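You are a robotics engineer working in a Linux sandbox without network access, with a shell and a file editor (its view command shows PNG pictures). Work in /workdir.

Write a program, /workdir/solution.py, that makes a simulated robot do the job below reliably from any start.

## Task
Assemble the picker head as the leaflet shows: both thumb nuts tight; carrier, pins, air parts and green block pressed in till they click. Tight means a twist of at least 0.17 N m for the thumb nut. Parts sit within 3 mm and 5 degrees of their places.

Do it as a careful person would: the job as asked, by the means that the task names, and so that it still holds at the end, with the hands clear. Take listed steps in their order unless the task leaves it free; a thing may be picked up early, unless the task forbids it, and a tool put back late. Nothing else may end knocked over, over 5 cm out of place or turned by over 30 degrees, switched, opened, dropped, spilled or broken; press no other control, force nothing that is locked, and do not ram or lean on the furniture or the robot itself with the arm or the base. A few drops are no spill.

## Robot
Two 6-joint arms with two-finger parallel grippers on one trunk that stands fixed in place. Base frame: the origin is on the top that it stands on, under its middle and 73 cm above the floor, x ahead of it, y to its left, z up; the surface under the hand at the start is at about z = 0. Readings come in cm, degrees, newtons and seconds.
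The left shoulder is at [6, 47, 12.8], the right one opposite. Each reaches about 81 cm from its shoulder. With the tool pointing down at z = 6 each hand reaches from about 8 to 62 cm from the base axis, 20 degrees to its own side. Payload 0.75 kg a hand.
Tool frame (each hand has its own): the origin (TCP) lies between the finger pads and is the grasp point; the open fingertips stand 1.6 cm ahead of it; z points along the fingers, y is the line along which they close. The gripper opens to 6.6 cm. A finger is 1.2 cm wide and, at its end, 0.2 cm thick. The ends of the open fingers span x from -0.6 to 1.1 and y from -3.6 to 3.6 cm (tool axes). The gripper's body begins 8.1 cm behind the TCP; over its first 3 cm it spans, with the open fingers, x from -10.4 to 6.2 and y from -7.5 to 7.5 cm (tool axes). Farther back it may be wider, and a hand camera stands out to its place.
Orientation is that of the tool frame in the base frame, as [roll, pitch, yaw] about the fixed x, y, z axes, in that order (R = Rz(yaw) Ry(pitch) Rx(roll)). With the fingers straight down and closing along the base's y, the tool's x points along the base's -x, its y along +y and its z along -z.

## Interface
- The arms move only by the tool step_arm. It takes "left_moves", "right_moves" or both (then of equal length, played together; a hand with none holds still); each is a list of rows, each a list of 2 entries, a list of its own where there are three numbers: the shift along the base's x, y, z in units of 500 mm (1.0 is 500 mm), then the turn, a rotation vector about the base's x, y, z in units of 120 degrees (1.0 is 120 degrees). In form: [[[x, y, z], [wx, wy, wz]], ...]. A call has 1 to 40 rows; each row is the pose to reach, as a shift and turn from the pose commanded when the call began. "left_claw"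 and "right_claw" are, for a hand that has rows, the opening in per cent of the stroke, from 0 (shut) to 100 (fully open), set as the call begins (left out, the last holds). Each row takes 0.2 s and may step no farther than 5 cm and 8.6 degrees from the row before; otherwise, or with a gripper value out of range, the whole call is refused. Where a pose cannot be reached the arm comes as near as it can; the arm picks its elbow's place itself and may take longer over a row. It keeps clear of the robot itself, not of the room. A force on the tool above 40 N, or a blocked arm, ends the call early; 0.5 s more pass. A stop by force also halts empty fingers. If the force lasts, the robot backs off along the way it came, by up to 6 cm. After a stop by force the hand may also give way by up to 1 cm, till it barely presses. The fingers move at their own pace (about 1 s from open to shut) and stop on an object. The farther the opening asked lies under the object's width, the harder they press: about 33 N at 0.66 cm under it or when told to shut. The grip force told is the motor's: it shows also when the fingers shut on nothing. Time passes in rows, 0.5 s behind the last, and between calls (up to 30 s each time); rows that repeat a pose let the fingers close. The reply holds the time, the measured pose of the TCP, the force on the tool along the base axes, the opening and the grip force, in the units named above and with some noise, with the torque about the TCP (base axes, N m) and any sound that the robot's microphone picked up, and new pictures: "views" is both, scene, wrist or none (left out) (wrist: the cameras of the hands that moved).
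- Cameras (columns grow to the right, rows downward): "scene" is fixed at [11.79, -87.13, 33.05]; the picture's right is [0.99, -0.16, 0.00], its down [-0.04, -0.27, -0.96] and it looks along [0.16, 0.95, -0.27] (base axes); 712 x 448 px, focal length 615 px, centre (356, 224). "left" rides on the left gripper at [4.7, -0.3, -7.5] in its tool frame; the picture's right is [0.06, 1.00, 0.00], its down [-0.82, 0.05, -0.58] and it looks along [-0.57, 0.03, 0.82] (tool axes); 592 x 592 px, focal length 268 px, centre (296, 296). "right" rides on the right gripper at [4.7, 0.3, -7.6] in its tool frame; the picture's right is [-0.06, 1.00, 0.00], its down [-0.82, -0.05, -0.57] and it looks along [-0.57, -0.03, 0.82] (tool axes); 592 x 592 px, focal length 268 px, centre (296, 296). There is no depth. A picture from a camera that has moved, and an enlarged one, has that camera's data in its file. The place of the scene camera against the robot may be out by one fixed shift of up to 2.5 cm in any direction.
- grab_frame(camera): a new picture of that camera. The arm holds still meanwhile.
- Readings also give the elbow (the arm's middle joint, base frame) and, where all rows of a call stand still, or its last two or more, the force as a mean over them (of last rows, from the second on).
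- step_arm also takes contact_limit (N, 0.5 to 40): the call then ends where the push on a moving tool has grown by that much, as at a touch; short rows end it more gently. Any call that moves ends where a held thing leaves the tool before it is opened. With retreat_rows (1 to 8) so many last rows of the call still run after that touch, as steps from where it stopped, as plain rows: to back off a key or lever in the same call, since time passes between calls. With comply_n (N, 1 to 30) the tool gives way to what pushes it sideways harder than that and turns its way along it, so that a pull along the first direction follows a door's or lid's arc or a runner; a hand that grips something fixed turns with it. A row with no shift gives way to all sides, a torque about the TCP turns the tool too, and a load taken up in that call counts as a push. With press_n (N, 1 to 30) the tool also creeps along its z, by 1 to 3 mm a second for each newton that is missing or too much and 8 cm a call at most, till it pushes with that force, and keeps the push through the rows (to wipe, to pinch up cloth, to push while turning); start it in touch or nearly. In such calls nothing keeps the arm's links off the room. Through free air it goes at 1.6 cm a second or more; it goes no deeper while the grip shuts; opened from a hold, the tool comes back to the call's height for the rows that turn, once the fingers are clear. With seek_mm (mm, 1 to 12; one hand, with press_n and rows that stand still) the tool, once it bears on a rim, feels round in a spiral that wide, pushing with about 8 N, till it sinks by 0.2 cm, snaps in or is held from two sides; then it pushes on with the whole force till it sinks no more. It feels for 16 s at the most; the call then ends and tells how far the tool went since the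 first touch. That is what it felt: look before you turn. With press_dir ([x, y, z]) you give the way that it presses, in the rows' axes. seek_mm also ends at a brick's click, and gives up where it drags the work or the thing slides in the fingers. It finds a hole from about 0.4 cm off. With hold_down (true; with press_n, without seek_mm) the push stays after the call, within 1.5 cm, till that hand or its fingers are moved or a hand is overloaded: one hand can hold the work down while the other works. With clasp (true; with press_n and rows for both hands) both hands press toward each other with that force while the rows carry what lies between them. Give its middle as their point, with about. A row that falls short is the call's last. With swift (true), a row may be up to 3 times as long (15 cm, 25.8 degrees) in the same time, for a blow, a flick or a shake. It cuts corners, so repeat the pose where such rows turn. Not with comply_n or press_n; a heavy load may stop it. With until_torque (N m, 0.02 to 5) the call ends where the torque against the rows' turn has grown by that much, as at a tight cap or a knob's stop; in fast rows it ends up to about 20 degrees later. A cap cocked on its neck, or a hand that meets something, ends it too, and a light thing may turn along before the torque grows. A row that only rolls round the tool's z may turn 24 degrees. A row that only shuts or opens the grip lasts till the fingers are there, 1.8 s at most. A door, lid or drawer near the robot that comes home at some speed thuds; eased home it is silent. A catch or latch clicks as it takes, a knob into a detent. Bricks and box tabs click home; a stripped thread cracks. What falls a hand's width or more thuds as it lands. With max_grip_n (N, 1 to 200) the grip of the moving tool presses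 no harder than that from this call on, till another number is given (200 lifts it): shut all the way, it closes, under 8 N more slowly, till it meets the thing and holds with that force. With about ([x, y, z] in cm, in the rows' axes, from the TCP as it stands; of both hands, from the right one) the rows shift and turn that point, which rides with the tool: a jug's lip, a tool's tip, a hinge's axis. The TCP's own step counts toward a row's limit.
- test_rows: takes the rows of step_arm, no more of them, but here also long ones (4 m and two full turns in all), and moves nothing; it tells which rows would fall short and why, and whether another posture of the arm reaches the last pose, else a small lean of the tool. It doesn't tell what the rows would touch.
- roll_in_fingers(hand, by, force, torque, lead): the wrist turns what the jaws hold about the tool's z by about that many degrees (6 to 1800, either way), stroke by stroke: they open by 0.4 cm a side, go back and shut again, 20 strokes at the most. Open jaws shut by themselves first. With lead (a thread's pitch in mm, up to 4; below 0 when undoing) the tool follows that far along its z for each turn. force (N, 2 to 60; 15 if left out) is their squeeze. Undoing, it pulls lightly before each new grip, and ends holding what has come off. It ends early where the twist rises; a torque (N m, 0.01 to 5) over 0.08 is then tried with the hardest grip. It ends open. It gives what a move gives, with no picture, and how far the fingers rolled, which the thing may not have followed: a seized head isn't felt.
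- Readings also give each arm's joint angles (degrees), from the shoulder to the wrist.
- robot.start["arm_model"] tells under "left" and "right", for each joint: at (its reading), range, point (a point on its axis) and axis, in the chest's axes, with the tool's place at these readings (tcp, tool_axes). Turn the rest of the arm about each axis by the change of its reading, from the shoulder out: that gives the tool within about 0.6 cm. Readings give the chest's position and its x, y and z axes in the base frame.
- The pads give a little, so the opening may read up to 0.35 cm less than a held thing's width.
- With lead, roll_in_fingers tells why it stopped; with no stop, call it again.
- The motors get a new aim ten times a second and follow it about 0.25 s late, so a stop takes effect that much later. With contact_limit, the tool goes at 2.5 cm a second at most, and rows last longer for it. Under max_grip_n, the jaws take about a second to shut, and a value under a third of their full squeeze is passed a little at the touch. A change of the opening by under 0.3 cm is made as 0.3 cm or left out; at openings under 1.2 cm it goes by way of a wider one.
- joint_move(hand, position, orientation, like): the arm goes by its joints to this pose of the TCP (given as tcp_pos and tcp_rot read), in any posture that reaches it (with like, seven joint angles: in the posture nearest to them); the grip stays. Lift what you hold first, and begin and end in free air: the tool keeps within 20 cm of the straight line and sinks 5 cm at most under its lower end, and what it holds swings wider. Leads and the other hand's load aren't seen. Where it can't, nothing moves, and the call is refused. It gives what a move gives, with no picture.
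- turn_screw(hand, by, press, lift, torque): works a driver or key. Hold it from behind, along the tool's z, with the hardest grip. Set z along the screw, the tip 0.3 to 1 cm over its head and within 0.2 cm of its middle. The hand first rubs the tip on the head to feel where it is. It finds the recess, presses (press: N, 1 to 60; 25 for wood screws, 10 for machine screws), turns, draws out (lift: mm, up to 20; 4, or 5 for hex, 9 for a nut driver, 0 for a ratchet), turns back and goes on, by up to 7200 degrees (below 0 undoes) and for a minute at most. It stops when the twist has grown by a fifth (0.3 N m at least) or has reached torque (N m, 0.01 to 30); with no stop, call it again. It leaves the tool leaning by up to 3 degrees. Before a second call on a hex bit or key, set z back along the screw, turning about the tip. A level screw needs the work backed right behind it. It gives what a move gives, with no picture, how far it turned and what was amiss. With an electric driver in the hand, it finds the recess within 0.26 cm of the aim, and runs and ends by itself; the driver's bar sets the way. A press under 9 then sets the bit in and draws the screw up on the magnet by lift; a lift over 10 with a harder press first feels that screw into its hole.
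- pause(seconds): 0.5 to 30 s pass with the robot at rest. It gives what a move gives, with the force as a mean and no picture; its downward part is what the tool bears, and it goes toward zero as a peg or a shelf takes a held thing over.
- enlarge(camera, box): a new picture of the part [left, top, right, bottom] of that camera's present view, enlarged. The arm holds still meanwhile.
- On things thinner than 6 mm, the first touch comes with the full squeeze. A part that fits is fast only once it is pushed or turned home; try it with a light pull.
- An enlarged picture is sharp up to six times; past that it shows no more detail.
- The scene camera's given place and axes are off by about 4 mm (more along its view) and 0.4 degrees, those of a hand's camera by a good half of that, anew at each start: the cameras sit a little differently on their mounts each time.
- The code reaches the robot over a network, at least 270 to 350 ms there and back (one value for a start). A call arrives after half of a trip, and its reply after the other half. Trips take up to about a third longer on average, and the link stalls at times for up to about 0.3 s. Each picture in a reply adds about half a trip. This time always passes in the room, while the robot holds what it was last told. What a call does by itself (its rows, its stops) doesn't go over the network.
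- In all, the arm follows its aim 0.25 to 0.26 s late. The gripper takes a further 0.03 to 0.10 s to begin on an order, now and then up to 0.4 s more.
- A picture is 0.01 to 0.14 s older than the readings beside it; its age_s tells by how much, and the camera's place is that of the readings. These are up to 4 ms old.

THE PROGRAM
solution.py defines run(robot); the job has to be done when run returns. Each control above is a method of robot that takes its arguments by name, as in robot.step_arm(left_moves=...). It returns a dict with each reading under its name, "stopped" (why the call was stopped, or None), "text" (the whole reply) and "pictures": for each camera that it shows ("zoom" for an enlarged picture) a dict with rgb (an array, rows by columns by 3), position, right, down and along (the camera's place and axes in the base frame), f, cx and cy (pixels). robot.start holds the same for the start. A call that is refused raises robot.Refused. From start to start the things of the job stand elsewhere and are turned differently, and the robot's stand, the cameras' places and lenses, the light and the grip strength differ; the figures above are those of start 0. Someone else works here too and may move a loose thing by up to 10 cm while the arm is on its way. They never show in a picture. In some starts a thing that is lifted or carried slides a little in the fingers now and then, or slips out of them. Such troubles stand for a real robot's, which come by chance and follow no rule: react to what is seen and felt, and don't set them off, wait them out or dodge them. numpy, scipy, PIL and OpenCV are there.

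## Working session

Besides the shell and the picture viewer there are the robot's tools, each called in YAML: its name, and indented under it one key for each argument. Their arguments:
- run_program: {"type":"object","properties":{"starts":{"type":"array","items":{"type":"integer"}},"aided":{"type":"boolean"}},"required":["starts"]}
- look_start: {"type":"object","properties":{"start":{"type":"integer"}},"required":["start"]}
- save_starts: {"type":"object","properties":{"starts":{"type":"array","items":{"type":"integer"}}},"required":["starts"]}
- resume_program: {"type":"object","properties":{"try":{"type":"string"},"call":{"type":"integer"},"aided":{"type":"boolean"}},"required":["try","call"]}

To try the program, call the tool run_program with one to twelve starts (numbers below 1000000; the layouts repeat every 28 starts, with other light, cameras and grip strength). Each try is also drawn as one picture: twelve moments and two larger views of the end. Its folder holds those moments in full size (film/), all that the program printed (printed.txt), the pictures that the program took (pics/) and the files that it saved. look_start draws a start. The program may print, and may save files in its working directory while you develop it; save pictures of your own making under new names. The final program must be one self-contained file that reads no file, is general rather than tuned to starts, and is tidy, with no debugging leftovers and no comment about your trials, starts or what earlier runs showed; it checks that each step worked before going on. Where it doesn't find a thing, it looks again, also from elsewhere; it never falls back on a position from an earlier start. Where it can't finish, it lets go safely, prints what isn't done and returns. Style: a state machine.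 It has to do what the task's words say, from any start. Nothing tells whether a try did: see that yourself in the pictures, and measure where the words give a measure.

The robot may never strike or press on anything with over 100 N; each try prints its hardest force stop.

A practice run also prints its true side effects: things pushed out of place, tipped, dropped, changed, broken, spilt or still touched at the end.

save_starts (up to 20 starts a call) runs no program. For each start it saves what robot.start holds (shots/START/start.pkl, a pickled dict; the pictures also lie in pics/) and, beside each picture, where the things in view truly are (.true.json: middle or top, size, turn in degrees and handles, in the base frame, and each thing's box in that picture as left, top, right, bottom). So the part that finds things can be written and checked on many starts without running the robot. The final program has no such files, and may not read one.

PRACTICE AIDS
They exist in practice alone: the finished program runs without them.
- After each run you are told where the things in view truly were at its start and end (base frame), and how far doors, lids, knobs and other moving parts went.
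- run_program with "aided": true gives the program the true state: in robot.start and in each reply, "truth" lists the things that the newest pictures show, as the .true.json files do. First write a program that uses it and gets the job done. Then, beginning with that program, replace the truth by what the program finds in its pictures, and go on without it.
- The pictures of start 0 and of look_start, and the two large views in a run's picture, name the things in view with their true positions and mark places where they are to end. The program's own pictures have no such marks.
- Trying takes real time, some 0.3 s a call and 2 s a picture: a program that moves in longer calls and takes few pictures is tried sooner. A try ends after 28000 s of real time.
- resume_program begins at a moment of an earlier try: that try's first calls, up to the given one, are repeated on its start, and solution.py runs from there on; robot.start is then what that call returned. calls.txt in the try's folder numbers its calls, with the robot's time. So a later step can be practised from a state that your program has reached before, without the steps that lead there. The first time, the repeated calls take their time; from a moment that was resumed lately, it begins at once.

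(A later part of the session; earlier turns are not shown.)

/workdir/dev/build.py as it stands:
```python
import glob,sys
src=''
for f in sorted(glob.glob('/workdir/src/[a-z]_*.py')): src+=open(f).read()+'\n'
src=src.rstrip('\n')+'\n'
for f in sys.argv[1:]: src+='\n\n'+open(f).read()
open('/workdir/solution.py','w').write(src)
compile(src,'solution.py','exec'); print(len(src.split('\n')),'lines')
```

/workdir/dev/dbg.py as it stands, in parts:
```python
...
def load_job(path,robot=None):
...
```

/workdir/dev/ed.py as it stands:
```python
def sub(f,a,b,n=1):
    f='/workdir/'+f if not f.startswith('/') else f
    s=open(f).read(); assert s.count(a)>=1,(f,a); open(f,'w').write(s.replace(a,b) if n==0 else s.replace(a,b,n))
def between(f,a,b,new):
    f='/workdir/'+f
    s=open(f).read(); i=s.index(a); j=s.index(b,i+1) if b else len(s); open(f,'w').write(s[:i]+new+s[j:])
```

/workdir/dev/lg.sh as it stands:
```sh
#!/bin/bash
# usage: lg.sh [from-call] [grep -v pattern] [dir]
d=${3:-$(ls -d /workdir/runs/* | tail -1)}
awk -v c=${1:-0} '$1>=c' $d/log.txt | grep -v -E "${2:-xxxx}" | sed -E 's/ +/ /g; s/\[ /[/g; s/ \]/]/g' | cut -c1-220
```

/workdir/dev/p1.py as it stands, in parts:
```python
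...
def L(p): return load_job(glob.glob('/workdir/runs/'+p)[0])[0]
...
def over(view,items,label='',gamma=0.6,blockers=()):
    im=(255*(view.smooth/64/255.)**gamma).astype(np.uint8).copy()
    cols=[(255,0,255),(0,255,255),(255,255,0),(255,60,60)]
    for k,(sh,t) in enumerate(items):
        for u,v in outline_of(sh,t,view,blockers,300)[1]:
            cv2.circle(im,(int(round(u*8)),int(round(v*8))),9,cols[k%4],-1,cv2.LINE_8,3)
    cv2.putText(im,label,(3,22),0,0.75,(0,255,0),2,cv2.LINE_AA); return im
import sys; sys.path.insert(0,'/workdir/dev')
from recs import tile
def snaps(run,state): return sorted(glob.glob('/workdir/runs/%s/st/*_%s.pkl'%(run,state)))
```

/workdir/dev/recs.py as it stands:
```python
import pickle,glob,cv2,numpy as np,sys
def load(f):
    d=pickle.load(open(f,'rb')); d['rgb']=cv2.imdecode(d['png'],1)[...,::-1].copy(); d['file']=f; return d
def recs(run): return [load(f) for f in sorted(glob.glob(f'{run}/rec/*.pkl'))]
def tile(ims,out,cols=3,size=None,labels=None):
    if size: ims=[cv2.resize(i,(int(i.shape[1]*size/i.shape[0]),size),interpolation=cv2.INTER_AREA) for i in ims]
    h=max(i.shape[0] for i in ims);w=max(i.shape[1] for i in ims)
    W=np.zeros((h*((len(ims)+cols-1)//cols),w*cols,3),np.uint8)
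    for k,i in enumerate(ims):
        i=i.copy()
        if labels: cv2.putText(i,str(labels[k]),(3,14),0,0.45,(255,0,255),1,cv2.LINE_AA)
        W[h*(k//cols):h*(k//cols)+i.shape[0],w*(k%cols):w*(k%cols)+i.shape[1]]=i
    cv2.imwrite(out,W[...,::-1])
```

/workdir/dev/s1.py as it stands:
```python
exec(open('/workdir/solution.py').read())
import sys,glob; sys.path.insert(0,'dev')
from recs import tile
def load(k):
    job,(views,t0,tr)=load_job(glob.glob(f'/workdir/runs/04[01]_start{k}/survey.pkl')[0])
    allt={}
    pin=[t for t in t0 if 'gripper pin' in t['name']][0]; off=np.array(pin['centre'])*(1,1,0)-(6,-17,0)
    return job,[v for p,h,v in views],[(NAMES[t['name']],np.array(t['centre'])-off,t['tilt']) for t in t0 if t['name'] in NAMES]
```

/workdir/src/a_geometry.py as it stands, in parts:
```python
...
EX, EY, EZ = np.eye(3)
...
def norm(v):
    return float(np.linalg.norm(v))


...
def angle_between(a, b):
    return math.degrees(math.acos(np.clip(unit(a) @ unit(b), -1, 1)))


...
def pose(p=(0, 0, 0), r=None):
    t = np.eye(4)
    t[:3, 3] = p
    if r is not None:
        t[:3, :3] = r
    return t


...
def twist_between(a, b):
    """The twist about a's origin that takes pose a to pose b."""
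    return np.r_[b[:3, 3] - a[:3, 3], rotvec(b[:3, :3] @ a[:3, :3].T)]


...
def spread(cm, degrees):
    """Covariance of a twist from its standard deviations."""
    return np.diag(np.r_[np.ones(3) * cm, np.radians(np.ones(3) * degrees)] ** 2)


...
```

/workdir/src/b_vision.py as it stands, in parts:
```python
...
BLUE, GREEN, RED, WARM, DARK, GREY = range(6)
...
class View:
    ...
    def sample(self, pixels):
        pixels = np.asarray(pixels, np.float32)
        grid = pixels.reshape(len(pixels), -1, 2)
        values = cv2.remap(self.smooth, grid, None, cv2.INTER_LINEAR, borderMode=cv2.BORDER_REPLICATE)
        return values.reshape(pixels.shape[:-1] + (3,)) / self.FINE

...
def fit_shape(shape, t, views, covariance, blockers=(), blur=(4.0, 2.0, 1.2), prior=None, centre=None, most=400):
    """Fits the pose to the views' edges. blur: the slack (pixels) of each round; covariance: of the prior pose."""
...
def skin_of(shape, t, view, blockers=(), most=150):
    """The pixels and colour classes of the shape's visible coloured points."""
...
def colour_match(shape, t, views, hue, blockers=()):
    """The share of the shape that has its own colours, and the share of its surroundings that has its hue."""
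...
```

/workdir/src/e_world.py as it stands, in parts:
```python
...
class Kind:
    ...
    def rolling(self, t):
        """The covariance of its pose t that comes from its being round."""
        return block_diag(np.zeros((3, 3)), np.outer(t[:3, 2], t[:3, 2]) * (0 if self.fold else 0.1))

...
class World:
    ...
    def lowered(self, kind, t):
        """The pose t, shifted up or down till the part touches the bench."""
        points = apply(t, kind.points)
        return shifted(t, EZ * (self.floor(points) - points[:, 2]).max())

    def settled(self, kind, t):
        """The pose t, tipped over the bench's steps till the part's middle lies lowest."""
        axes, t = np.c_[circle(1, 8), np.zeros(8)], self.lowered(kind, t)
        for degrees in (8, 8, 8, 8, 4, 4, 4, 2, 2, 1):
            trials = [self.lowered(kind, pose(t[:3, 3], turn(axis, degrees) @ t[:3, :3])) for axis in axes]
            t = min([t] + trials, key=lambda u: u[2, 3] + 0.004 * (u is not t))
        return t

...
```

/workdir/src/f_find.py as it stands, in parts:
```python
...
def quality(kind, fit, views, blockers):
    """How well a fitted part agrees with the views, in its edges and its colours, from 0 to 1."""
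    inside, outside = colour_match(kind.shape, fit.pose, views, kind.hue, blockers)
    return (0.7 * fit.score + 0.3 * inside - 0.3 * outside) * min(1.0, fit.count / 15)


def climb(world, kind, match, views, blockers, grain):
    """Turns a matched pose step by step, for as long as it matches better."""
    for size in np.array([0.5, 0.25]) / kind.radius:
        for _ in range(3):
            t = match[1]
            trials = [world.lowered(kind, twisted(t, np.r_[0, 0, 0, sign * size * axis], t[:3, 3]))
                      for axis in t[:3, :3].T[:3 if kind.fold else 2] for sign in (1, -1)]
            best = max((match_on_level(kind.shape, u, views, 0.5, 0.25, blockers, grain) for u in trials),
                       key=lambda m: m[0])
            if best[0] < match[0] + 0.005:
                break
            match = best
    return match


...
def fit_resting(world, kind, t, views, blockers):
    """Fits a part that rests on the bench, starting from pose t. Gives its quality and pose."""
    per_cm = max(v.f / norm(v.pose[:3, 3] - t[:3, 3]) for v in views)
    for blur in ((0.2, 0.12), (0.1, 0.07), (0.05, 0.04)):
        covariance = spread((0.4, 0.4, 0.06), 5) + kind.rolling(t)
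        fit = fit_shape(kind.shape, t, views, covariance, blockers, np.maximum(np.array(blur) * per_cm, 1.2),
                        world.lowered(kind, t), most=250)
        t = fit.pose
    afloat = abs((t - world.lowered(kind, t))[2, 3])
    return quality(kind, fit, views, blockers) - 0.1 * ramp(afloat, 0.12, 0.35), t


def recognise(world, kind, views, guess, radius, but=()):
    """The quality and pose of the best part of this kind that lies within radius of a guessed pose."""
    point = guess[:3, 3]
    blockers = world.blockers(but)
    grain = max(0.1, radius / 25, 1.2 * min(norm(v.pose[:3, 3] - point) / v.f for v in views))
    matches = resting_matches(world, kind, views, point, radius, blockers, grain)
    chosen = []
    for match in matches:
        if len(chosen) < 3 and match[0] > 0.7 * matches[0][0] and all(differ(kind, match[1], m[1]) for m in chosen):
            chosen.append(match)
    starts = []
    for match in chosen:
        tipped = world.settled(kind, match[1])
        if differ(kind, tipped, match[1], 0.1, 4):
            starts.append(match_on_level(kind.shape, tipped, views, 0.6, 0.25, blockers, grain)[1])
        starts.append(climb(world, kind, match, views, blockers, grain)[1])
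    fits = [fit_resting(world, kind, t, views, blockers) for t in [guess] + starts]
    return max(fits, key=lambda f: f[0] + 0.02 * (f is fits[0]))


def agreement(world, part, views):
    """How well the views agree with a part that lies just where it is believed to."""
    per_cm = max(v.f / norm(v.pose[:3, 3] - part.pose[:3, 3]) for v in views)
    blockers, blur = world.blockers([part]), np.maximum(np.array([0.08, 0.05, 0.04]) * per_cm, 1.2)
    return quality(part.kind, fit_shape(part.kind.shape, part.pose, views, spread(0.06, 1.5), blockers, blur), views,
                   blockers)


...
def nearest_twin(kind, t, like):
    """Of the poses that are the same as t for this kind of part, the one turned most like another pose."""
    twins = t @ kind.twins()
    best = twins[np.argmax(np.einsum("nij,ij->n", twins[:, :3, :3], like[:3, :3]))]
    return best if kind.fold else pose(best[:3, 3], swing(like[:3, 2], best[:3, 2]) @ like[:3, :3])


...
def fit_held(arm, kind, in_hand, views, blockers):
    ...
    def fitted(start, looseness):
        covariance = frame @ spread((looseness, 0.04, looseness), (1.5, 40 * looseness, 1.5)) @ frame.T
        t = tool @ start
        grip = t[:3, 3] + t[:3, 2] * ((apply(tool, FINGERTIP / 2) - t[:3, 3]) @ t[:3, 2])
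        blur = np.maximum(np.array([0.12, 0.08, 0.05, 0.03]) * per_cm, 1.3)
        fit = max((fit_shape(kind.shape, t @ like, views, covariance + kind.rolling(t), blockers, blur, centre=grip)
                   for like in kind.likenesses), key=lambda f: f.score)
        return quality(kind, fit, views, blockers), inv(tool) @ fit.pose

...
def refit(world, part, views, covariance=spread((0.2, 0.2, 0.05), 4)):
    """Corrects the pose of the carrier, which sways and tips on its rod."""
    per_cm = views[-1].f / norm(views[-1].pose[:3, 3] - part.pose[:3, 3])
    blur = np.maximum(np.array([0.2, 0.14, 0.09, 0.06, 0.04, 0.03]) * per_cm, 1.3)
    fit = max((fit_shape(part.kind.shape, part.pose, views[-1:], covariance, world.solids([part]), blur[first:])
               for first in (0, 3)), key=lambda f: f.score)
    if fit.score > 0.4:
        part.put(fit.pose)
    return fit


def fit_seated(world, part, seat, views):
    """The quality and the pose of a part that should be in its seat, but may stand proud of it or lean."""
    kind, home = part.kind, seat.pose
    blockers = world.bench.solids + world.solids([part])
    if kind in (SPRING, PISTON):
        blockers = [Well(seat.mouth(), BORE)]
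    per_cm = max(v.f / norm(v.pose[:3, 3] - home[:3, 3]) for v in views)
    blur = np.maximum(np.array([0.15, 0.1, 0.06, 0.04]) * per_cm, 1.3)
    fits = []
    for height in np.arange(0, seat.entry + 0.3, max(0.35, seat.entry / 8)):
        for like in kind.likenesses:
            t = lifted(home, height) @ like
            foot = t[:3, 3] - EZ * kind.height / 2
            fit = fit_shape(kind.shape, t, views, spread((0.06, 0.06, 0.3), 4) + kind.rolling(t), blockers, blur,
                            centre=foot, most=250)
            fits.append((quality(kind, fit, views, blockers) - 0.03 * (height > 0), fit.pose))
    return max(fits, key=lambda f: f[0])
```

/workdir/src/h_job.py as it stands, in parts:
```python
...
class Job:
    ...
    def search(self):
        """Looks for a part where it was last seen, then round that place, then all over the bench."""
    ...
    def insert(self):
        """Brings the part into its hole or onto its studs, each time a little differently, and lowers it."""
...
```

View /workdir/pics/a.png

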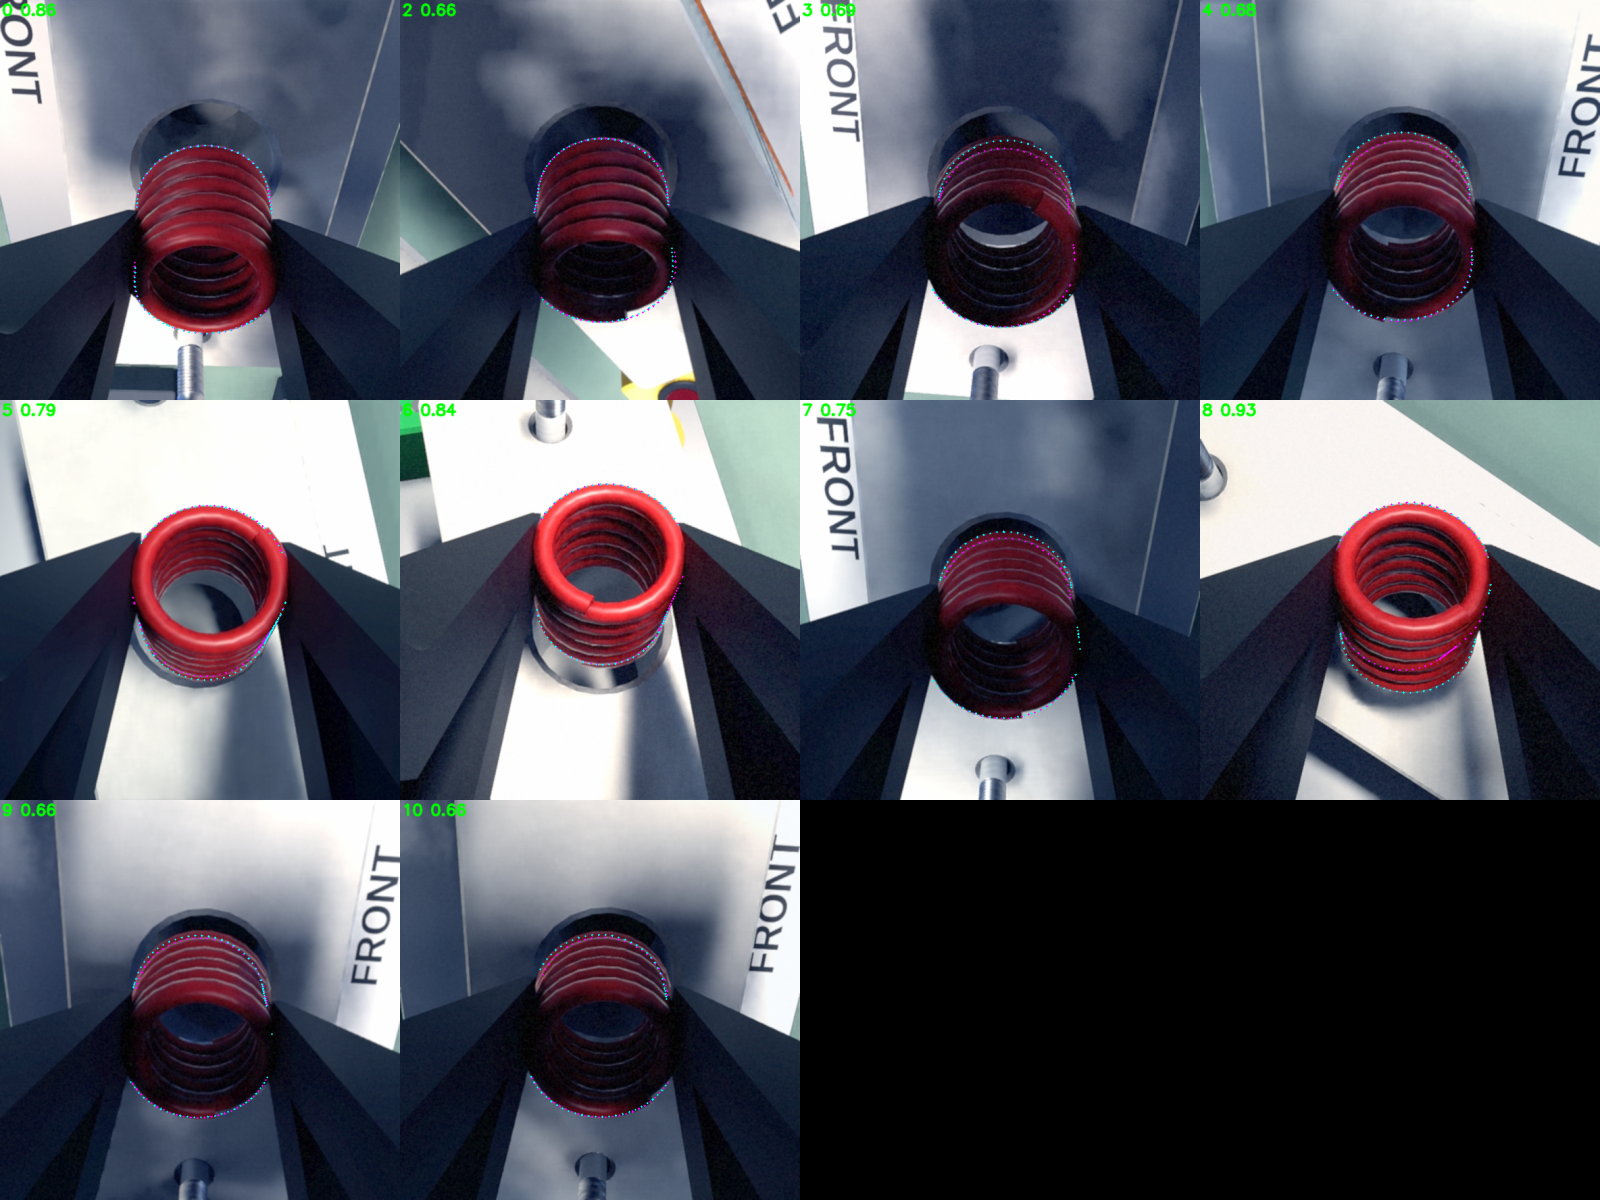

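```bash
cd /workdir; python - <<'E'
import sys; sys.path.insert(0,'/workdir/dev')
from ed import *
f='/workdir/src/f_find.py'
sub(f,'''    fits = [fit_resting(world, kind, t, views, blockers) for t in [guess] + starts]
    return max(fits, key=lambda f: f[0] + 0.02 * (f is fits[0]))
''','''    fits = [fit_resting(world, kind, t, views, blockers) for t in [guess] + starts]
    free = max(fits, key=lambda f: f[0] + 0.02 * (f is fits[0]))
    stable = fit_stable(world, kind, free[1], views, blockers)
    return stable if stable[0] > free[0] - 0.04 else free
''')
sub(f,'''def recognise(''','''def fit_stable(world, kind, t, views, blockers):
    """The quality and pose of a part near pose t, given that it has come to rest on the bench itself."""
    t = world.settled(kind, t)
    covariance = spread((0.2, 0.2, 0.03), (0.15, 0.15, 4)) + kind.rolling(t)
    fit = fit_shape(kind.shape, t, views, covariance, blockers, blurs(views, t, (0.12, 0.07, 0.05, 0.04)), most=250)
    return quality(kind, fit, views, blockers), fit.pose


def recognise(''')
sub(f,'''def climb(''','''def blurs(views, t, sizes):
    """Sizes in cm at pose t, as pixels of the view that shows it largest."""
    return np.maximum(np.array(sizes) * max(v.f / norm(v.pose[:3, 3] - t[:3, 3]) for v in views), 1.25)


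def climb(''')
sub(f,'''    per_cm = max(v.f / norm(v.pose[:3, 3] - t[:3, 3]) for v in views)
    for blur in ((0.2, 0.12), (0.1, 0.07), (0.05, 0.04)):
        covariance = spread((0.4, 0.4, 0.06), 5) + kind.rolling(t)
        fit = fit_shape(kind.shape, t, views, covariance, blockers, np.maximum(np.array(blur) * per_cm, 1.2),
                        world.lowered(kind, t), most=250)
''','''    for blur in blurs(views, t, ((0.2, 0.12), (0.1, 0.07), (0.05, 0.04))):
        covariance = spread((0.4, 0.4, 0.06), 5) + kind.rolling(t)
        fit = fit_shape(kind.shape, t, views, covariance, blockers, blur, world.lowered(kind, t), most=250)
''')
sub(f,'''    per_cm = max(v.f / norm(v.pose[:3, 3] - part.pose[:3, 3]) for v in views)
    blockers, blur = world.blockers([part]), np.maximum(np.array([0.08, 0.05, 0.04]) * per_cm, 1.2)
''','''    blockers, blur = world.blockers([part]), blurs(views, part.pose, (0.08, 0.05, 0.04))
''')
sub(f,'''        blur = np.maximum(np.array([0.12, 0.08, 0.05, 0.03]) * per_cm, 1.3)
''','''        blur = blurs(views, tool, (0.12, 0.08, 0.05, 0.03))
''')
sub(f,'''    per_cm = views[-1].f / norm(views[-1].pose[:3, 3] - part.pose[:3, 3])
    blur = np.maximum(np.array([0.2, 0.14, 0.09, 0.06, 0.04, 0.03]) * per_cm, 1.3)
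''','''    blur = blurs(views, part.pose, (0.2, 0.14, 0.09, 0.06, 0.04, 0.03))
''')
sub(f,'''    per_cm = max(v.f / norm(v.pose[:3, 3] - home[:3, 3]) for v in views)
    blur = np.maximum(np.array([0.15, 0.1, 0.06, 0.04]) * per_cm, 1.3)
''','''    blur = blurs(views, home, (0.15, 0.1, 0.06, 0.04))
''')
E
python dev/build.py dev/dbg.py
cat > dev/q2.py <<'E'
exec(open('/workdir/dev/p1.py').read())
_fs=fit_stable
def fit_stable(w,k,t,v,b):
    r=_fs(w,k,t,v,b); G['free']=t; G['st']=r; return r
G={}
for s in map(int,sys.argv[1:]):
    run='044_start%d'%s
    log=open('/workdir/runs/%s/log.txt'%run).read().split('\n')
    for f in snaps(run,'grasp'):
        j=load_job(f)[0]; call=int(f.split('/')[-1][:4]); p=j.part
        if p.racked or not p.views: continue
        l=[x for x in log if 'recognise' in x and int(x.split()[0])<=call][-1]
        m=re.search(r'TRUE-est \[(.*?)\] tilt (\S+)',l)
        old=p.pose
        sc,t=recognise(j.world,p.kind,p.views,old,1.5,[p])
        tl=lambda t:angle_between(t[:3,2],EZ)
        ch=twist_between(old,nearest_twin(p.kind,t,old))
        print(s,call,p.kind.name[:9].ljust(9),'old %s t%.0f'%(l.split('[')[0].split()[-1],tl(old)),'free t%.0f'%tl(G['free']),'stable %.2f t%.0f'%(G['st'][0],tl(G['st'][1])),'TRUE',m and m.group(2),'USED' if t is G['st'][1] else '    ',m and (np.array(m.group(1).split(),float)-ch[:3]).round(1),flush=True)
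E
(python dev/q2.py 0 2 3 4 5 > /tmp/a.txt &  python dev/q2.py 6 7 8 9 10 > /tmp/b.txt; wait); cat /tmp/a.txt /tmp/b.txt | sed -E 's/ +/ /g; s/\[ /[/; s/ \]/]/; s/-?0\. /0 /g; s/-?0\.\]/0]/' > /tmp/c.txt; wc -l /tmp/c.txt; python - <<'E'
import re
for l in open('/tmp/c.txt'):
    m=re.search(r'old \S+ t(\d+) free t(\d+) stable \S+ t(\d+) TRUE (\d+)',l)
    if not m: print(l,end=''); continue
    o,f,s,t=map(int,m.groups()); e=lambda a:min(abs(a-t),abs(180-a-t))
    if max(e(o),e(f),e(s))>=3 or 'USED' not in l: print(l,end='')
E
```

```text
2707 lines
160 /tmp/c.txt
0 147 green blo old 0.88 t95 free t95 stable 0.86 t90 TRUE 90 USED [0 0 0]
0 164 green blo old 0.91 t93 free t93 stable 0.90 t90 TRUE 90 USED [0 0.1 0]
0 308 spring old 0.89 t15 free t15 stable 0.66 t0 TRUE 18 [0 0 0.1]
0 680 pin carri old 0.86 t22 free t22 stable 0.77 t28 TRUE 23 [0 0 0]
2 111 air fitti old 0.86 t93 free t93 stable 0.83 t90 TRUE 90 USED [0 0 0]
2 300 spring old 0.89 t11 free t8 stable 0.88 t1 TRUE 0 USED [0 -0.1 0]
3 111 air fitti old 0.88 t70 free t70 stable 0.83 t65 TRUE 69 [0 0 0]
3 357 spring old 0.71 t22 free t25 stable 0.59 t0 TRUE 42 [-0.4 -0.1 -0.9]
3 384 spring old 0.61 t5 free t9 stable 0.47 t0 TRUE 27 [0.2 -0.2 -1.]
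4 72 air silen old 0.81 t90 free t90 stable 0.81 t90 TRUE 93 USED [-0.1 0.1 0]
4 169 green blo old 0.91 t93 free t92 stable 0.87 t90 TRUE 90 [0 0.1 0]
4 350 spring old 0.92 t3 free t1 stable 0.94 t0 TRUE 0 USED [0 0 -0.1]
4 545 thumb nut old 0.67 t10 free t1 stable 0.79 t0 TRUE 0 USED [-0.1 0 0]
4 760 pin carri old 0.87 t21 free t21 stable 0.71 t26 TRUE 21 [0 0 0]
5 151 green blo old 0.82 t94 free t94 stable 0.77 t90 TRUE 90 [0 0 0]
5 172 green blo old 0.91 t93 free t92 stable 0.87 t90 TRUE 90 USED [0 0.1 0]
5 246 insulatin old 0.80 t20 free t20 stable 0.80 t16 TRUE 20 USED [0.1 0 0]
5 334 spring old 0.76 t94 free t94 stable 0.70 t90 TRUE 90 USED [-0.1 0 -0.1]
5 368 piston old 0.76 t2 free t1 stable 0.71 t1 TRUE 0 [0 0 0]
5 533 thumb nut old 0.85 t30 free t31 stable 0.71 t12 TRUE 29 [0 0.1 0]
6 181 green blo old 0.92 t93 free t93 stable 0.90 t90 TRUE 90 USED [0 0.1 0]
6 318 spring old 0.91 t85 free t85 stable 0.90 t90 TRUE 90 USED [0 0 -0.1]
6 400 thumb nut old 0.84 t0 free t18 stable 0.85 t0 TRUE 0 USED [0 0 0]
6 598 pin carri old 0.87 t36 free t36 stable 0.61 t1 TRUE 37 [0 0.1 -0.1]
7 191 green blo old 0.57 t98 free t98 stable 0.53 t90 TRUE 90 USED [0 0.1 0]
7 270 green blo old 0.67 t95 free t95 stable 0.54 t90 TRUE 90 [0.1 0 -0.1]
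7 308 green blo old 0.89 t94 free t94 stable 0.87 t90 TRUE 90 USED [0 0 -0.1]
7 341 code read old 0.81 t97 free t97 stable 0.73 t101 TRUE 97 [0 0 0]
7 458 spring old 0.94 t3 free t2 stable 0.92 t1 TRUE 0 USED [-0.1 0 0]
7 547 thumb nut old 0.80 t7 free t7 stable 0.83 t0 TRUE 0 USED [0 0 0]
7 645 thumb nut old 0.80 t6 free t7 stable 0.80 t0 TRUE 0 USED [-0.1 0 0]
7 789 pin carri old 0.64 t159 free t159 stable 0.29 t180 TRUE 0 [-17.4 12.4 -2.8]
7 836 pin carri old 0.49 t12 free t2 stable 0.53 t1 TRUE 0 USED [-16.7 13.8 -2.1]
7 869 pin carri old 0.52 t19 free t18 stable 0.50 t1 TRUE 0 USED [-17. 13. -2.1]
8 157 green blo old 0.85 t93 free t93 stable 0.84 t90 TRUE 90 USED [-0.1 0 0]
8 288 spring old 0.75 t97 free t91 stable 0.75 t90 TRUE 90 USED [0 0 0]
8 593 pin carri old 0.88 t37 free t37 stable 0.77 t29 TRUE 37 [0 0 -0.1]
9 113 air silen old 0.83 t109 free t109 stable 0.66 t117 TRUE 109 [0.1 0 -0.1]
9 226 green blo old 0.93 t92 free t92 stable 0.87 t90 TRUE 90 [0 0 0]
9 397 spring old 0.87 t9 free t13 stable 0.86 t0 TRUE 0 USED [-0.1 0.1 0]
9 513 thumb nut old 0.80 t1 free t8 stable 0.79 t0 TRUE 0 USED [0 0 0]
10 195 green blo old 0.92 t93 free t93 stable 0.88 t90 TRUE 90 USED [0 0.1 0]
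10 701 thumb nut old 0.59 t1 free t21 stable 0.29 t0 TRUE 0 [-0.3 0.2 -0.1]
```

```bash
cd /workdir; cat > dev/q3.py <<'E'
exec(open('/workdir/dev/p1.py').read())
ims=[]
for a in sys.argv[1:]:
    s,call=a.split(':'); j=L('044_start%s/st/%04d_grasp*'%(s,int(call))); p=j.part
    b=j.world.blockers([p]); sc,t=fit_stable(j.world,p.kind,p.pose,p.views,b)
    ims.append(over(p.views[-1],[(p.kind.shape,p.pose),(p.kind.shape,t)],a+' %.2f'%sc))
tile(ims,'/workdir/pics/a.png',3,530)
E
python dev/q3.py 0:147 5:151 9:226 7:789 7:836 10:701
```

```text
(no output)
```

View /workdir/pics/a.png

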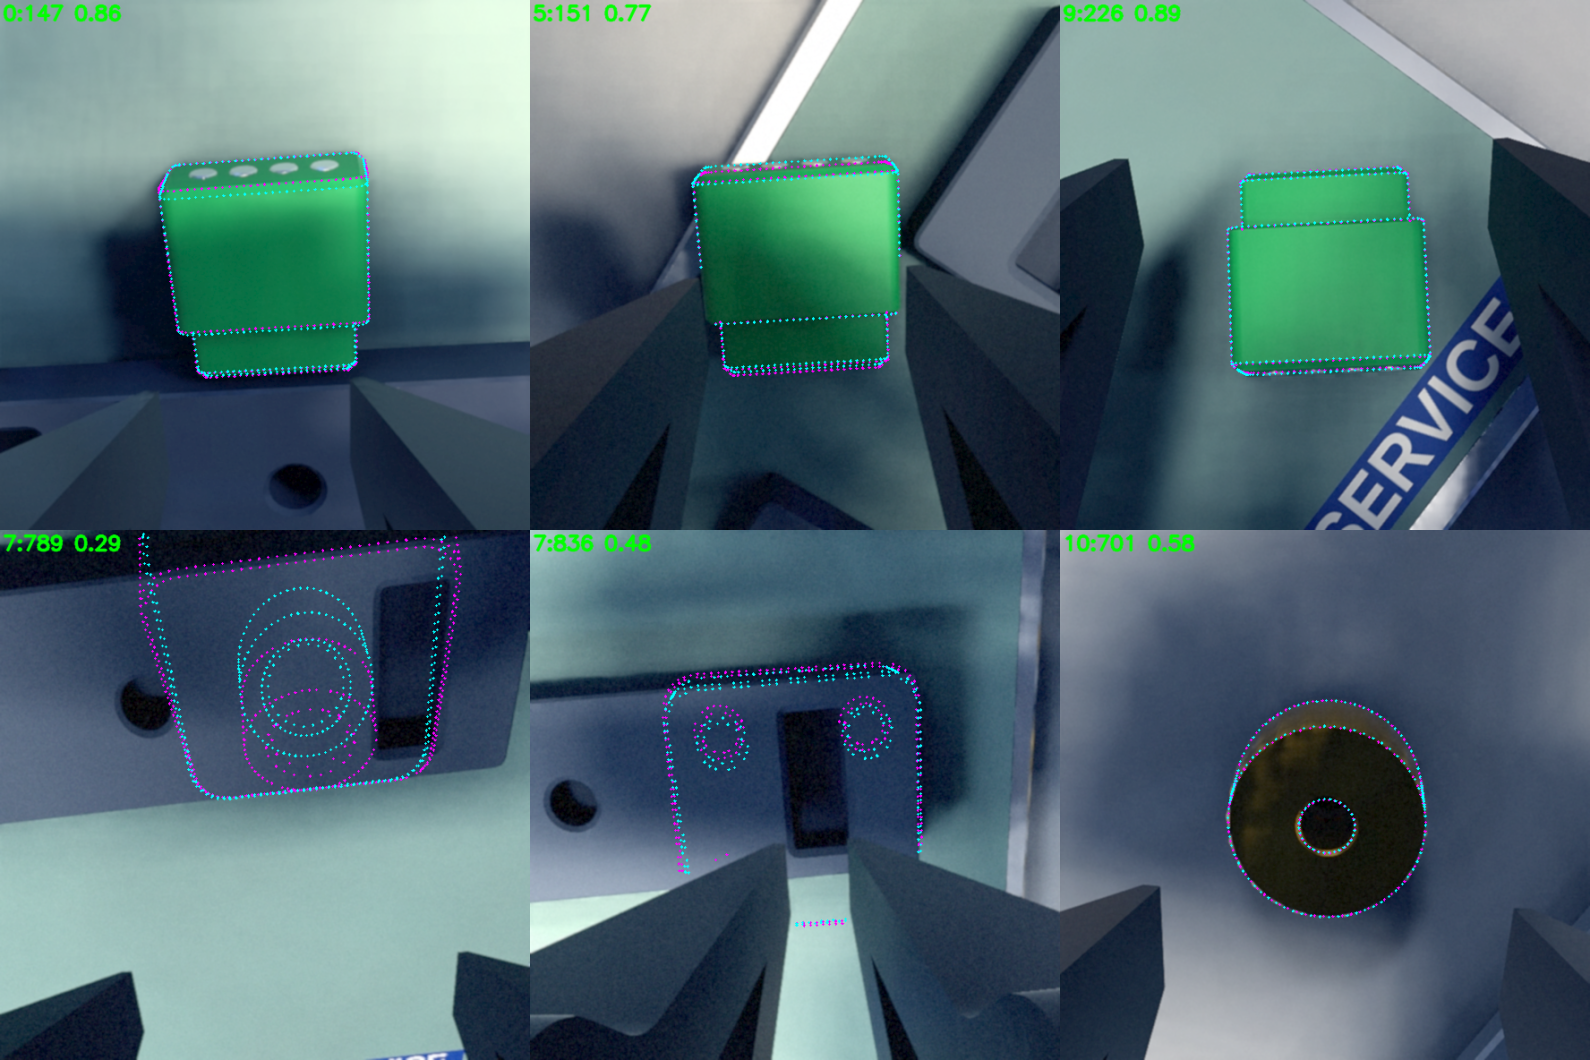

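```bash
cd /workdir; cat > dev/q4.py <<'E'
exec(open('/workdir/dev/p1.py').read())
j=L('044_start10/st/0701_grasp*'); p=j.part; v=p.views[-1]
px,c=skin_of(p.kind.shape,p.pose,v); print(len(px),v.sample(px)[::6].round().tolist()); print(colour_match(p.kind.shape,p.pose,[v],WARM))
print(fit_shape(p.kind.shape,p.pose,[v],spread(.05,1),(),(3,2)).score, len(p.views))
E
python dev/q4.py; dev/lg.sh 745 'slide|localise|grip |APPROACH|PLAN|STEADY' runs/044_start7 | head -60 | cut -c1-210; dev/lg.sh 630 'slide|localise|grip |APPROACH|PLAN|STEADY' runs/044_start4 | head -50 | cut -c1-210
```

```text
24 [[3.0, 5.0, 2.0], [6.0, 6.0, 4.0], [3.0, 4.0, 2.0], [12.0, 10.0, 4.0]]
(0.16775204225753745, 0.0)
0.774041799581914 1
 745 1887s twist 0.19 q6 -75 [0.08 4.52 10.84] F [6. -8. 4.] 2.37 TRUE-est [0. 0. -0.] tilt 0 yaw 75.0
 746 1889s twist 0.20 q6 -71 [0.08 4.51 10.84] F [6. -6. 3.] 2.37 TRUE-est [0. 0. -0.] tilt 0 yaw 71.0
 747 1890s twist 0.20 q6 -67 [0.08 4.51 10.84] F [-2. 3. 0.] 2.37 TRUE-est [0. 0. -0.] tilt 0 yaw 67.0
 748 1891s twist 0.28 q6 -63 [0.08 4.5 10.84] F [-2. 4. 0.] 2.37 TRUE-est [0. 0. -0.] tilt 0 yaw 63.0
 749 1892s twist 0.36 q6 -59 [0.08 4.5 10.84] F [-3. 3. -0.] 2.37 TRUE-est [0. 0. -0.] tilt 0 yaw 60.0
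 749 1892s RELEASE thumb nut 
 752 1898s VERIFY thumb nut 
 754 1898s seated 0.88 miss [0.03 0. -0.09 0.07 0.94 -0.] TRUE-est [0. 0. -0.] tilt 0 yaw 59.0 cpu 0.3
 754 1898s CHOOSE thumb nut 05:21
 754 1898s RECOVER pin carrier 
 756 1903s SEARCH pin carrier 
 758 1906s sightings pin carrier 0.78[16.3 -6.6 1.5] 0.61[-2.4 6. 10.] 0.58[-0.6 1.5 10.1] 0.52[5. 20.5 3.2] cpu 5
 762 1930s recognise pin carrier 0.83 [17.63 -5.95 1.47] z[-0.24 -0.34 0.91] x[0.96 0.03 0.27] TRUE-est [-36.1 -5.7 -0.3] tilt 0 yaw -82.0 cpu 2.0
 762 1930s agree pin carrier 0.54
 762 1930s recognise pin carrier 0.77 [17.01 -6.48 1.76] z[-0.26 0.08 -0.96] x[-0.97 -0.02 0.25] TRUE-est [-35.5 -5.1 -0.6] tilt 0 yaw -82.0 cpu 1.4
 762 1930s agree pin carrier 0.78
 762 1930s RECOVER pin carrier 
 764 1938s SEARCH pin carrier 
 766 1942s sightings pin carrier 0.80[3.2 2. 9.9] 0.64[16.5 -16.2 1.3] 0.62[4.9 -3.3 9.9] 0.57[4.1 7. 8.6] cpu 6
 770 1965s recognise pin carrier 0.52 [3.16 2.06 9.84] z[-0.14 0.01 -0.99] x[-0.95 -0.27 0.13] TRUE-est [-21.7 -13.7 -8.6] tilt 0 yaw -82.0 cpu 2.9
 770 1965s agree pin carrier 0.41
 770 1965s recognise pin carrier 0.50 [2.65 1.03 10.3] z[0.13 -0.01 -0.99] x[-0.99 0.01 -0.13] TRUE-est [-21.2 -12.6 -9.1] tilt 0 yaw -82.0 cpu 1.5
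 770 1965s agree pin carrier 0.49
 774 1980s recognise pin carrier 0.70 [16.83 -15.74 1.44] z[0.29 -0. 0.96] x[0.03 1. -0.01] TRUE-est [-35.3 4.1 -0.2] tilt 0 yaw -82.0 cpu 1.4
 774 1980s agree pin carrier 0.75
 774 1980s RECOVER pin carrier 
 777 1989s SEARCH pin carrier 
 779 1991s sightings pin carrier 0.63[0.3 -23.2 3.6] 0.57[0.3 -18.2 3.5] 0.56[3.3 -21.8 3.4] 0.51[13. -16.7 1.5] cpu 6
 782 2008s recognise pin carrier 0.47 [-1.08 -23.86 3.45] z[0.16 0.09 0.98] x[0.02 -1. 0.08] TRUE-est [-17.4 12.3 -2.2] tilt 0 yaw -82.0 cpu 1.3
 782 2008s agree pin carrier 0.51
 782 2008s recognise pin carrier 0.59 [-1.29 -24.68 4.06] z[-0.72 -0.07 0.69] x[-0.02 -0.99 -0.13] TRUE-est [-17.2 13.1 -2.9] tilt 0 yaw -82.0 cpu 0.9
 782 2008s agree pin carrier 0.58
 782 2008s leg pin carrier right cost 1.1 final 1 pick [-1.83 -24.83 5.35] z[0.52 0.1 -0.85] x[-0.86 0.09 -0.51] open 5.9 place [0. -0.56 13.38] z[0. 0.26 -0.97] x[0. 0.97 0.26] cpu 0.0
 785 2017s recognise pin carrier 0.42 [-1.28 -24.7 4.13] z[-0.73 -0.08 0.68] x[-0.04 -0.99 -0.16] TRUE-est [-17.2 13.1 -2.9] tilt 0 yaw -82.0 cpu 2.6
 785 2017s agree pin carrier 0.25
 785 2017s recognise pin carrier 0.54 [-3.29 -23.12 3.67] z[0.59 0.03 0.81] x[0.02 1. -0.05] TRUE-est [-15.2 11.5 -2.5] tilt 0 yaw -82.0 cpu 0.9
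 785 2017s agree pin carrier 0.54
 785 2017s leg pin carrier right cost 0.8 final 1 pick [-3. -23.05 5.04] z[-0.36 -0.04 -0.93] x[0.93 -0.04 -0.36] open 5.9 place [0. -0.56 13.38] z[0. 0.26 -0.97] x[0. 0.97 0.26] cpu 0.0
 789 2031s recognise pin carrier 0.40 [-1.75 -23.9 3.78] z[-0.3 0.42 0.86] x[-0.31 -0.89 0.33] TRUE-est [-16.7 12.3 -2.6] tilt 0 yaw -82.0 cpu 2.7
 789 2031s agree pin carrier 0.44
 789 2031s recognise pin carrier 0.64 [-1.12 -23.96 4.05] z[0.36 -0.04 -0.93] x[-0.93 -0.03 -0.36] TRUE-est [-17.4 12.4 -2.8] tilt 0 yaw -82.0 cpu 1.4
 789 2031s agree pin carrier 0.63
 789 2031s leg pin carrier right cost 5.6 final 0 pick [-0.74 -23.93 4.61] z[-0.52 -0.05 -0.85] x[0.85 -0.01 -0.52] open 5.9 place [-9.75 -15.3 3.58] z[-0.39 0.47 -0.79] x[-0.51 0.61 0.61] cpu 0.1
 789 2031s GRASP pin carrier 
 795 2048s FAILED 4 Trouble('the fingers missed it') -> recover
 795 2048s RECOVER pin carrier 
 798 2054s SEARCH pin carrier 
 800 2057s sightings pin carrier 0.63[-1. -24.2 3.8] 0.62[-0.9 -18.1 4.] 0.56[-0.5 -9.5 4.1] cpu 4
 803 2075s recognise pin carrier 0.50 [-1.07 -24.07 3.73] z[-0.59 0.03 0.81] x[0.03 -1. 0.06] TRUE-est [-17.4 12.5 -2.5] tilt 0 yaw -82.0 cpu 2.6
 803 2075s agree pin carrier 0.37
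 803 2075s recognise pin carrier 0.60 [-2.78 -22.96 3.84] z[0.68 0.01 0.73] x[0.01 1. -0.03] TRUE-est [-15.7 11.4 -2.6] tilt 0 yaw -82.0 cpu 1.6
 803 2075s agree pin carrier 0.60
 803 2075s leg pin carrier right cost 0.9 final 1 pick [-2.32 -22.93 5.17] z[-0.47 -0.02 -0.88] x[0.89 -0.02 -0.46] open 5.9 place [0. -0.56 13.38] z[0. 0.26 -0.97] x[0. 0.97 0.26] cpu 0.0
 806 2085s recognise pin carrier 0.44 [-2.78 -22.98 3.84] z[0.68 0.02 0.74] x[0.01 1. -0.04] TRUE-est [-15.7 11.4 -2.6] tilt 0 yaw -82.0 cpu 2.9
 806 2085s agree pin carrier 0.29
 806 2085s recognise pin carrier 0.55 [-0.64 -23.69 3.95] z[-0.63 0.06 0.78] x[0.08 -0.99 0.14] TRUE-est [-17.9 12.1 -2.8] tilt 0 yaw -82.0 cpu 1.4
 806 2085s agree pin carrier 0.54
 806 2085s leg pin carrier right cost 1.0 final 1 pick [-1.01 -23.54 5.29] z[0.4 -0.09 -0.91] x[-0.91 -0.13 -0.39] open 5.9 place [0. -0.56 13.38] z[0. 0.26 -0.97] x[0. 0.97 0.26] cpu 0.0
 809 2099s recognise pin carrier 0.44 [-0.22 -22.73 3.34] z[-0.04 -0.02 1.] x[-1. 0.01 -0.04] TRUE-est [-18.3 11.1 -2.1] tilt 0 yaw -82.0 cpu 2.7
 809 2099s agree pin carrier 0.29
 635 1594s twist 0.08 q6 -71 [0.07 4.5 10.87] F [-6. 7. -2.] 2.35 TRUE-est [0. 0. -0.] tilt 0 yaw -118.0
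 636 1595s twist 0.19 q6 -68 [0.01 4.48 10.87] F [-7. 6. -1.] 2.33 TRUE-est [0. 0. -0.] tilt 0 yaw -118.0
 637 1597s twist 0.36 q6 -64 [-0.03 4.47 10.87] F [-7. 6. -2.] 2.33 TRUE-est [0. 0. -0.] tilt 0 yaw -120.0
 638 1598s twist 0.38 q6 -60 [-0.03 4.46 10.85] F [3. -5. 2.] 2.33 TRUE-est [0. 0. -0.] tilt 0 yaw -123.0
 638 1598s RELEASE thumb nut 
 641 1603s VERIFY thumb nut 
 643 1603s seated 0.89 miss [0.03 0.01 -0.1 -0.08 0.8 -0.] TRUE-est [0. 0. -0.] tilt 0 yaw -123.0 cpu 0.3
 643 1603s CHOOSE thumb nut 05:24
 643 1603s RECOVER pin carrier 
 645 1608s SEARCH pin carrier 
 647 1613s sightings pin carrier 0.65[-1.5 -15.8 3.7] 0.64[5.2 20.7 3.2] 0.62[11.5 -1.2 1.5] 0.56[-0.6 1.1 10.3] cpu 5
 651 1640s recognise pin carrier 0.48 [-1.8 -18.37 3.36] z[-0. -0.04 1.] x[1. -0.01 0.] TRUE-est [-16.4 -4.4 -1.9] tilt 21 yaw 100.0 cpu 1.4
 651 1640s agree pin carrier 0.46
 651 1640s recognise pin carrier 0.51 [-2.7 -18.39 3.46] z[-0.05 0.13 0.99] x[-1. 0.02 -0.06] TRUE-est [-15.5 -4.4 -2.] tilt 21 yaw 100.0 cpu 0.8
 651 1640s agree pin carrier 0.51
 655 1652s recognise pin carrier 0.48 [5.26 20.82 3.04] z[-0.02 -0.16 -0.99] x[-1. 0.03 0.01] TRUE-est [-23.5 -43.6 -1.5] tilt 21 yaw 100.0 cpu 2.4
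 655 1652s agree pin carrier 0.05
 655 1652s recognise pin carrier 0.20 [6.17 22.35 3.04] z[0.05 -0.1 -0.99] x[-1. 0.03 -0.05] TRUE-est [-24.4 -45.2 -1.5] tilt 21 yaw 100.0 cpu 1.0
 655 1652s agree pin carrier 0.20
 659 1666s recognise pin carrier 0.50 [11.25 -1.27 1.65] z[-0.2 -0.16 0.97] x[0.98 0.01 0.21] TRUE-est [-29.4 -21.5 -0.2] tilt 21 yaw 100.0 cpu 2.0
 659 1666s agree pin carrier 0.47
 659 1666s recognise pin carrier 0.50 [11.47 -3.48 1.68] z[-0.11 -0.22 0.97] x[0.99 0.07 0.12] TRUE-est [-29.7 -19.3 -0.2] tilt 21 yaw 100.0 cpu 1.3
 659 1666s agree pin carrier 0.50
 663 1680s recognise pin carrier 0.56 [-0.96 2.45 9.97] z[-0.06 0.06 1.] x[1. -0.02 0.07] TRUE-est [-17.2 -25.3 -8.5] tilt 21 yaw 100.0 cpu 3.1
 663 1680s agree pin carrier 0.60
 663 1680s leg pin carrier left cost 0.3 final 1 pick [-1.06 2.14 11.36] z[0.07 0.01 -1.] x[0.02 1. 0.01] open 5.9 place [0. 0.4 13.47] z[-0. -0.07 -1.] x[-0. -1. 0.07] cpu 0.0
 666 1689s recognise pin carrier 0.54 [-0.98 2.57 10.] z[-0.06 0.02 1.] x[1. -0.01 0.06] TRUE-est [-17.2 -25.4 -8.5] tilt 21 yaw 100.0 cpu 2.9
 666 1689s agree pin carrier 0.47
 666 1689s recognise pin carrier 0.54 [-0.2 2.15 10.18] z[-0.13 0.03 0.99] x[0. -1. 0.03] TRUE-est [-18. -24.9 -8.7] tilt 21 yaw 100.0 cpu 1.6
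 666 1689s agree pin carrier 0.55
 666 1689s FAILED 2 'it is not where it was' -> search
 666 1689s SEARCH pin carrier 
 668 1698s sightings pin carrier 0.64[-0.7 7.5 8.2] 0.62[13.6 13.1 2.5] 0.60[11.4 -3.3 2.1] 0.56[-0.3 -0.8 10.1] cpu 6
 672 1724s recognise pin carrier 0.42 [-0.93 7.51 8.24] z[0.01 0.4 0.92] x[-1. -0. 0.01] TRUE-est [-17.3 -30.3 -6.7] tilt 21 yaw 100.0 cpu 3.2
 672 1724s agree pin carrier 0.22
 672 1724s recognise pin carrier 0.45 [1.68 5.12 10.22] z[-0.05 -0.33 -0.94] x[-0.98 -0.14 0.1] TRUE-est [-19.9 -27.9 -8.7] tilt 21 yaw 100.0 cpu 1.8
 672 1724s agree pin carrier 0.45
 676 1741s recognise pin carrier 0.62 [15.37 10.51 2.3] z[0.82 -0.11 0.56] x[-0.44 0.52 0.74] TRUE-est [-33.6 -33.3 -0.8] tilt 21 yaw 100.0 cpu 3.1
 676 1741s agree pin carrier 0.51
 676 1741s recognise pin carrier 0.49 [13.74 13.15 2.66] z[0.93 -0.03 0.37] x[-0.3 0.53 0.79] TRUE-est [-31.9 -36. -1.2] tilt 21 yaw 100.0 cpu 1.4
 676 1741s agree pin carrier 0.50
 680 1756s recognise pin carrier 0.54 [11.4 -3.45 1.9] z[-0.1 0.31 0.94] x[-0.99 0.08 -0.13] TRUE-est [-29.6 -19.3 -0.4] tilt 21 yaw 100.0 cpu 2.6
 680 1756s agree pin carrier 0.45
 680 1756s recognise pin carrier 0.50 [11.48 -5.24 1.59] z[-0.07 -0.24 0.97] x[0.99 0.07 0.09] TRUE-est [-29.7 -17.6 -0.1] tilt 21 yaw 100.0 cpu 1.6
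 680 1756s agree pin carrier 0.49
 683 1765s recognise pin carrier 0.50 [-0.53 -0.69 10.08] z[-0.13 0.04 0.99] x[0.01 1. -0.04] TRUE-est [-17.7 -22.1 -8.6] tilt 21 yaw 100.0 cpu 2.6
 683 1765s agree pin carrier 0.48
 683 1765s recognise pin carrier 0.49 [-0.53 -0.54 10.11] z[-0.14 -0.07 0.99] x[-0.02 1. 0.07] TRUE-est [-17.7 -22.3 -8.6] tilt 21 yaw 100.0 cpu 1.4
 683 1765s agree pin carrier 0.49
 693 1798s sightings pin carrier 0.67[15.5 -3.6 1.5] 0.54[-0.3 7.8 4.3] 0.51[0.4 1.2 10.4] cpu 15
```

```bash
cd /workdir; for s in 0 2 3 4 5 6 7 8 9 10; do echo "== $s"; grep -E "found.*(carrier|\?)|leaflet" runs/044_start$s/log.txt | sed -E 's/ +/ /g; s/\[ /[/g; s/x\[.*//' ; done; cat dev/s7.py
```

```text
== 0
 58 114s leaflet 0.87 [15.18 -6.81 0. ]
 58 114s found pin carrier [-18.1 -22.49 1.56] z[-0.42 0.04 0.91] 
 58 114s found air silencer ? [-11.18 -33.55 0.74] z[0.88 -0.47 -0.01] 
== 2
 58 113s leaflet 0.97 [14.08 7.55 0. ]
 58 113s found pin carrier [-16.29 -13.63 2.04] z[-0. 0.02 1. ] 
 58 113s found green block ? [9.79 -14.01 1.56] z[-0.9 0.42 0.13] 
 58 113s found piston ? [-8.6 16.31 3.54] z[0. 0.02 1. ] 
== 3
 57 105s leaflet 0.95 [15.86 -5.82 0.01]
 57 105s found pin carrier [11.15 -11.15 1.49] z[0.42 0.07 0.91] 
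 57 105s found green block ? [-13.54 -26.39 1.67] z[0.96 0.28 -0.03] 
== 4
 58 116s leaflet 0.84 [14.86 8.15 0.01]
 58 116s found pin carrier ? [16.63 22.09 1.59] z[0.64 -0.03 0.77] 
 58 116s found air fitting ? [9.83 -31.87 0.72] z[0.92 0.4 0.03] 
 58 116s found piston ? [-15.41 -3.9 3.52] z[0.01 -0. 1. ] 
== 5
 57 119s leaflet 0.91 [15.47 1.64 0. ]
 57 119s found pin carrier [-8.42 -19.71 1.98] z[0. 0. 1.] 
== 6
 57 107s leaflet 0.86 [13.88 -2.4 0.01]
 57 107s found pin carrier [-18.81 -15.43 1.55] z[-0.56 0.23 0.8 ] 
 57 107s found thumb nut ? [-24.14 2.96 0.84] z[-0. -0.01 1. ] 
 57 107s found cylinder block ? [-17.08 19.61 3.11] z[-0.13 -0.01 0.99] 
 57 107s found piston ? [-11.79 -0.89 3.52] z[-0. -0.01 1. ] 
== 7
 58 114s leaflet 0.95 [15.22 2.22 0. ]
 58 114s found air fitting ? [-8.11 -24.4 1.51] z[0. 1. 0.04] 
 58 114s found pin carrier ? [16.22 -14.21 1.43] z[0.24 0.32 0.92] 
 58 114s found green block ? [-5.76 -16.53 1.69] z[-0.2 0.98 -0.04] 
== 8
 57 110s leaflet 0.81 [13.94 -2.21 0.01]
 57 110s found pin carrier [-17.94 -19.81 1.58] z[-0.6 -0.08 0.8 ] 
== 9
 57 111s leaflet 0.94 [14.41 6.6 0.01]
 57 111s found pin carrier [-11.02 -16.02 1.98] z[-0. 0.01 1. ] 
 57 111s found thumb nut ? [-21.43 9.45 0.72] z[0.1 -0.19 0.98] 
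 57 111s found piston ? [-9.2 7.81 3.53] z[-0. -0.01 1. ] 
== 10
 57 114s leaflet 0.96 [14.95 5.16 -0. ]
 57 114s found pin carrier [-13.09 -13.01 2.04] z[-0.01 -0.01 1. ] 
 57 114s found piston ? [-9.2 5.71 3.56] z[0. -0.01 1. ] 
exec(open('/workdir/dev/s1.py').read())
say=lambda *a:None; snap=lambda *a:None
for k in map(int,sys.argv[1:]):
    job,views,tr=load(k); w=job.world; t=time.process_time()
    f=w.find_leaflet(views); o=''
    w.parts+=racked_pins(w,views); o+='%d pins'%len(w.parts)
    dbt=find_parts(w,[s.kind for s in leaflet_seats() if s.kind is not PIN],views)
    for p in w.parts[3:]:
        near=min((x for x in tr if x[0] is p.kind),key=lambda x:norm(x[1]-p.pose[:3,3])); d=norm(near[1]-p.pose[:3,3])
        o+=' %s%s%s'%(p.kind.name[:2]+p.kind.name.split()[-1][:2],'?'*(p in dbt),'' if d<0.35 else ' !%.1f'%d)
    print(k,'cpu %.0f'%(time.process_time()-t),o)
```

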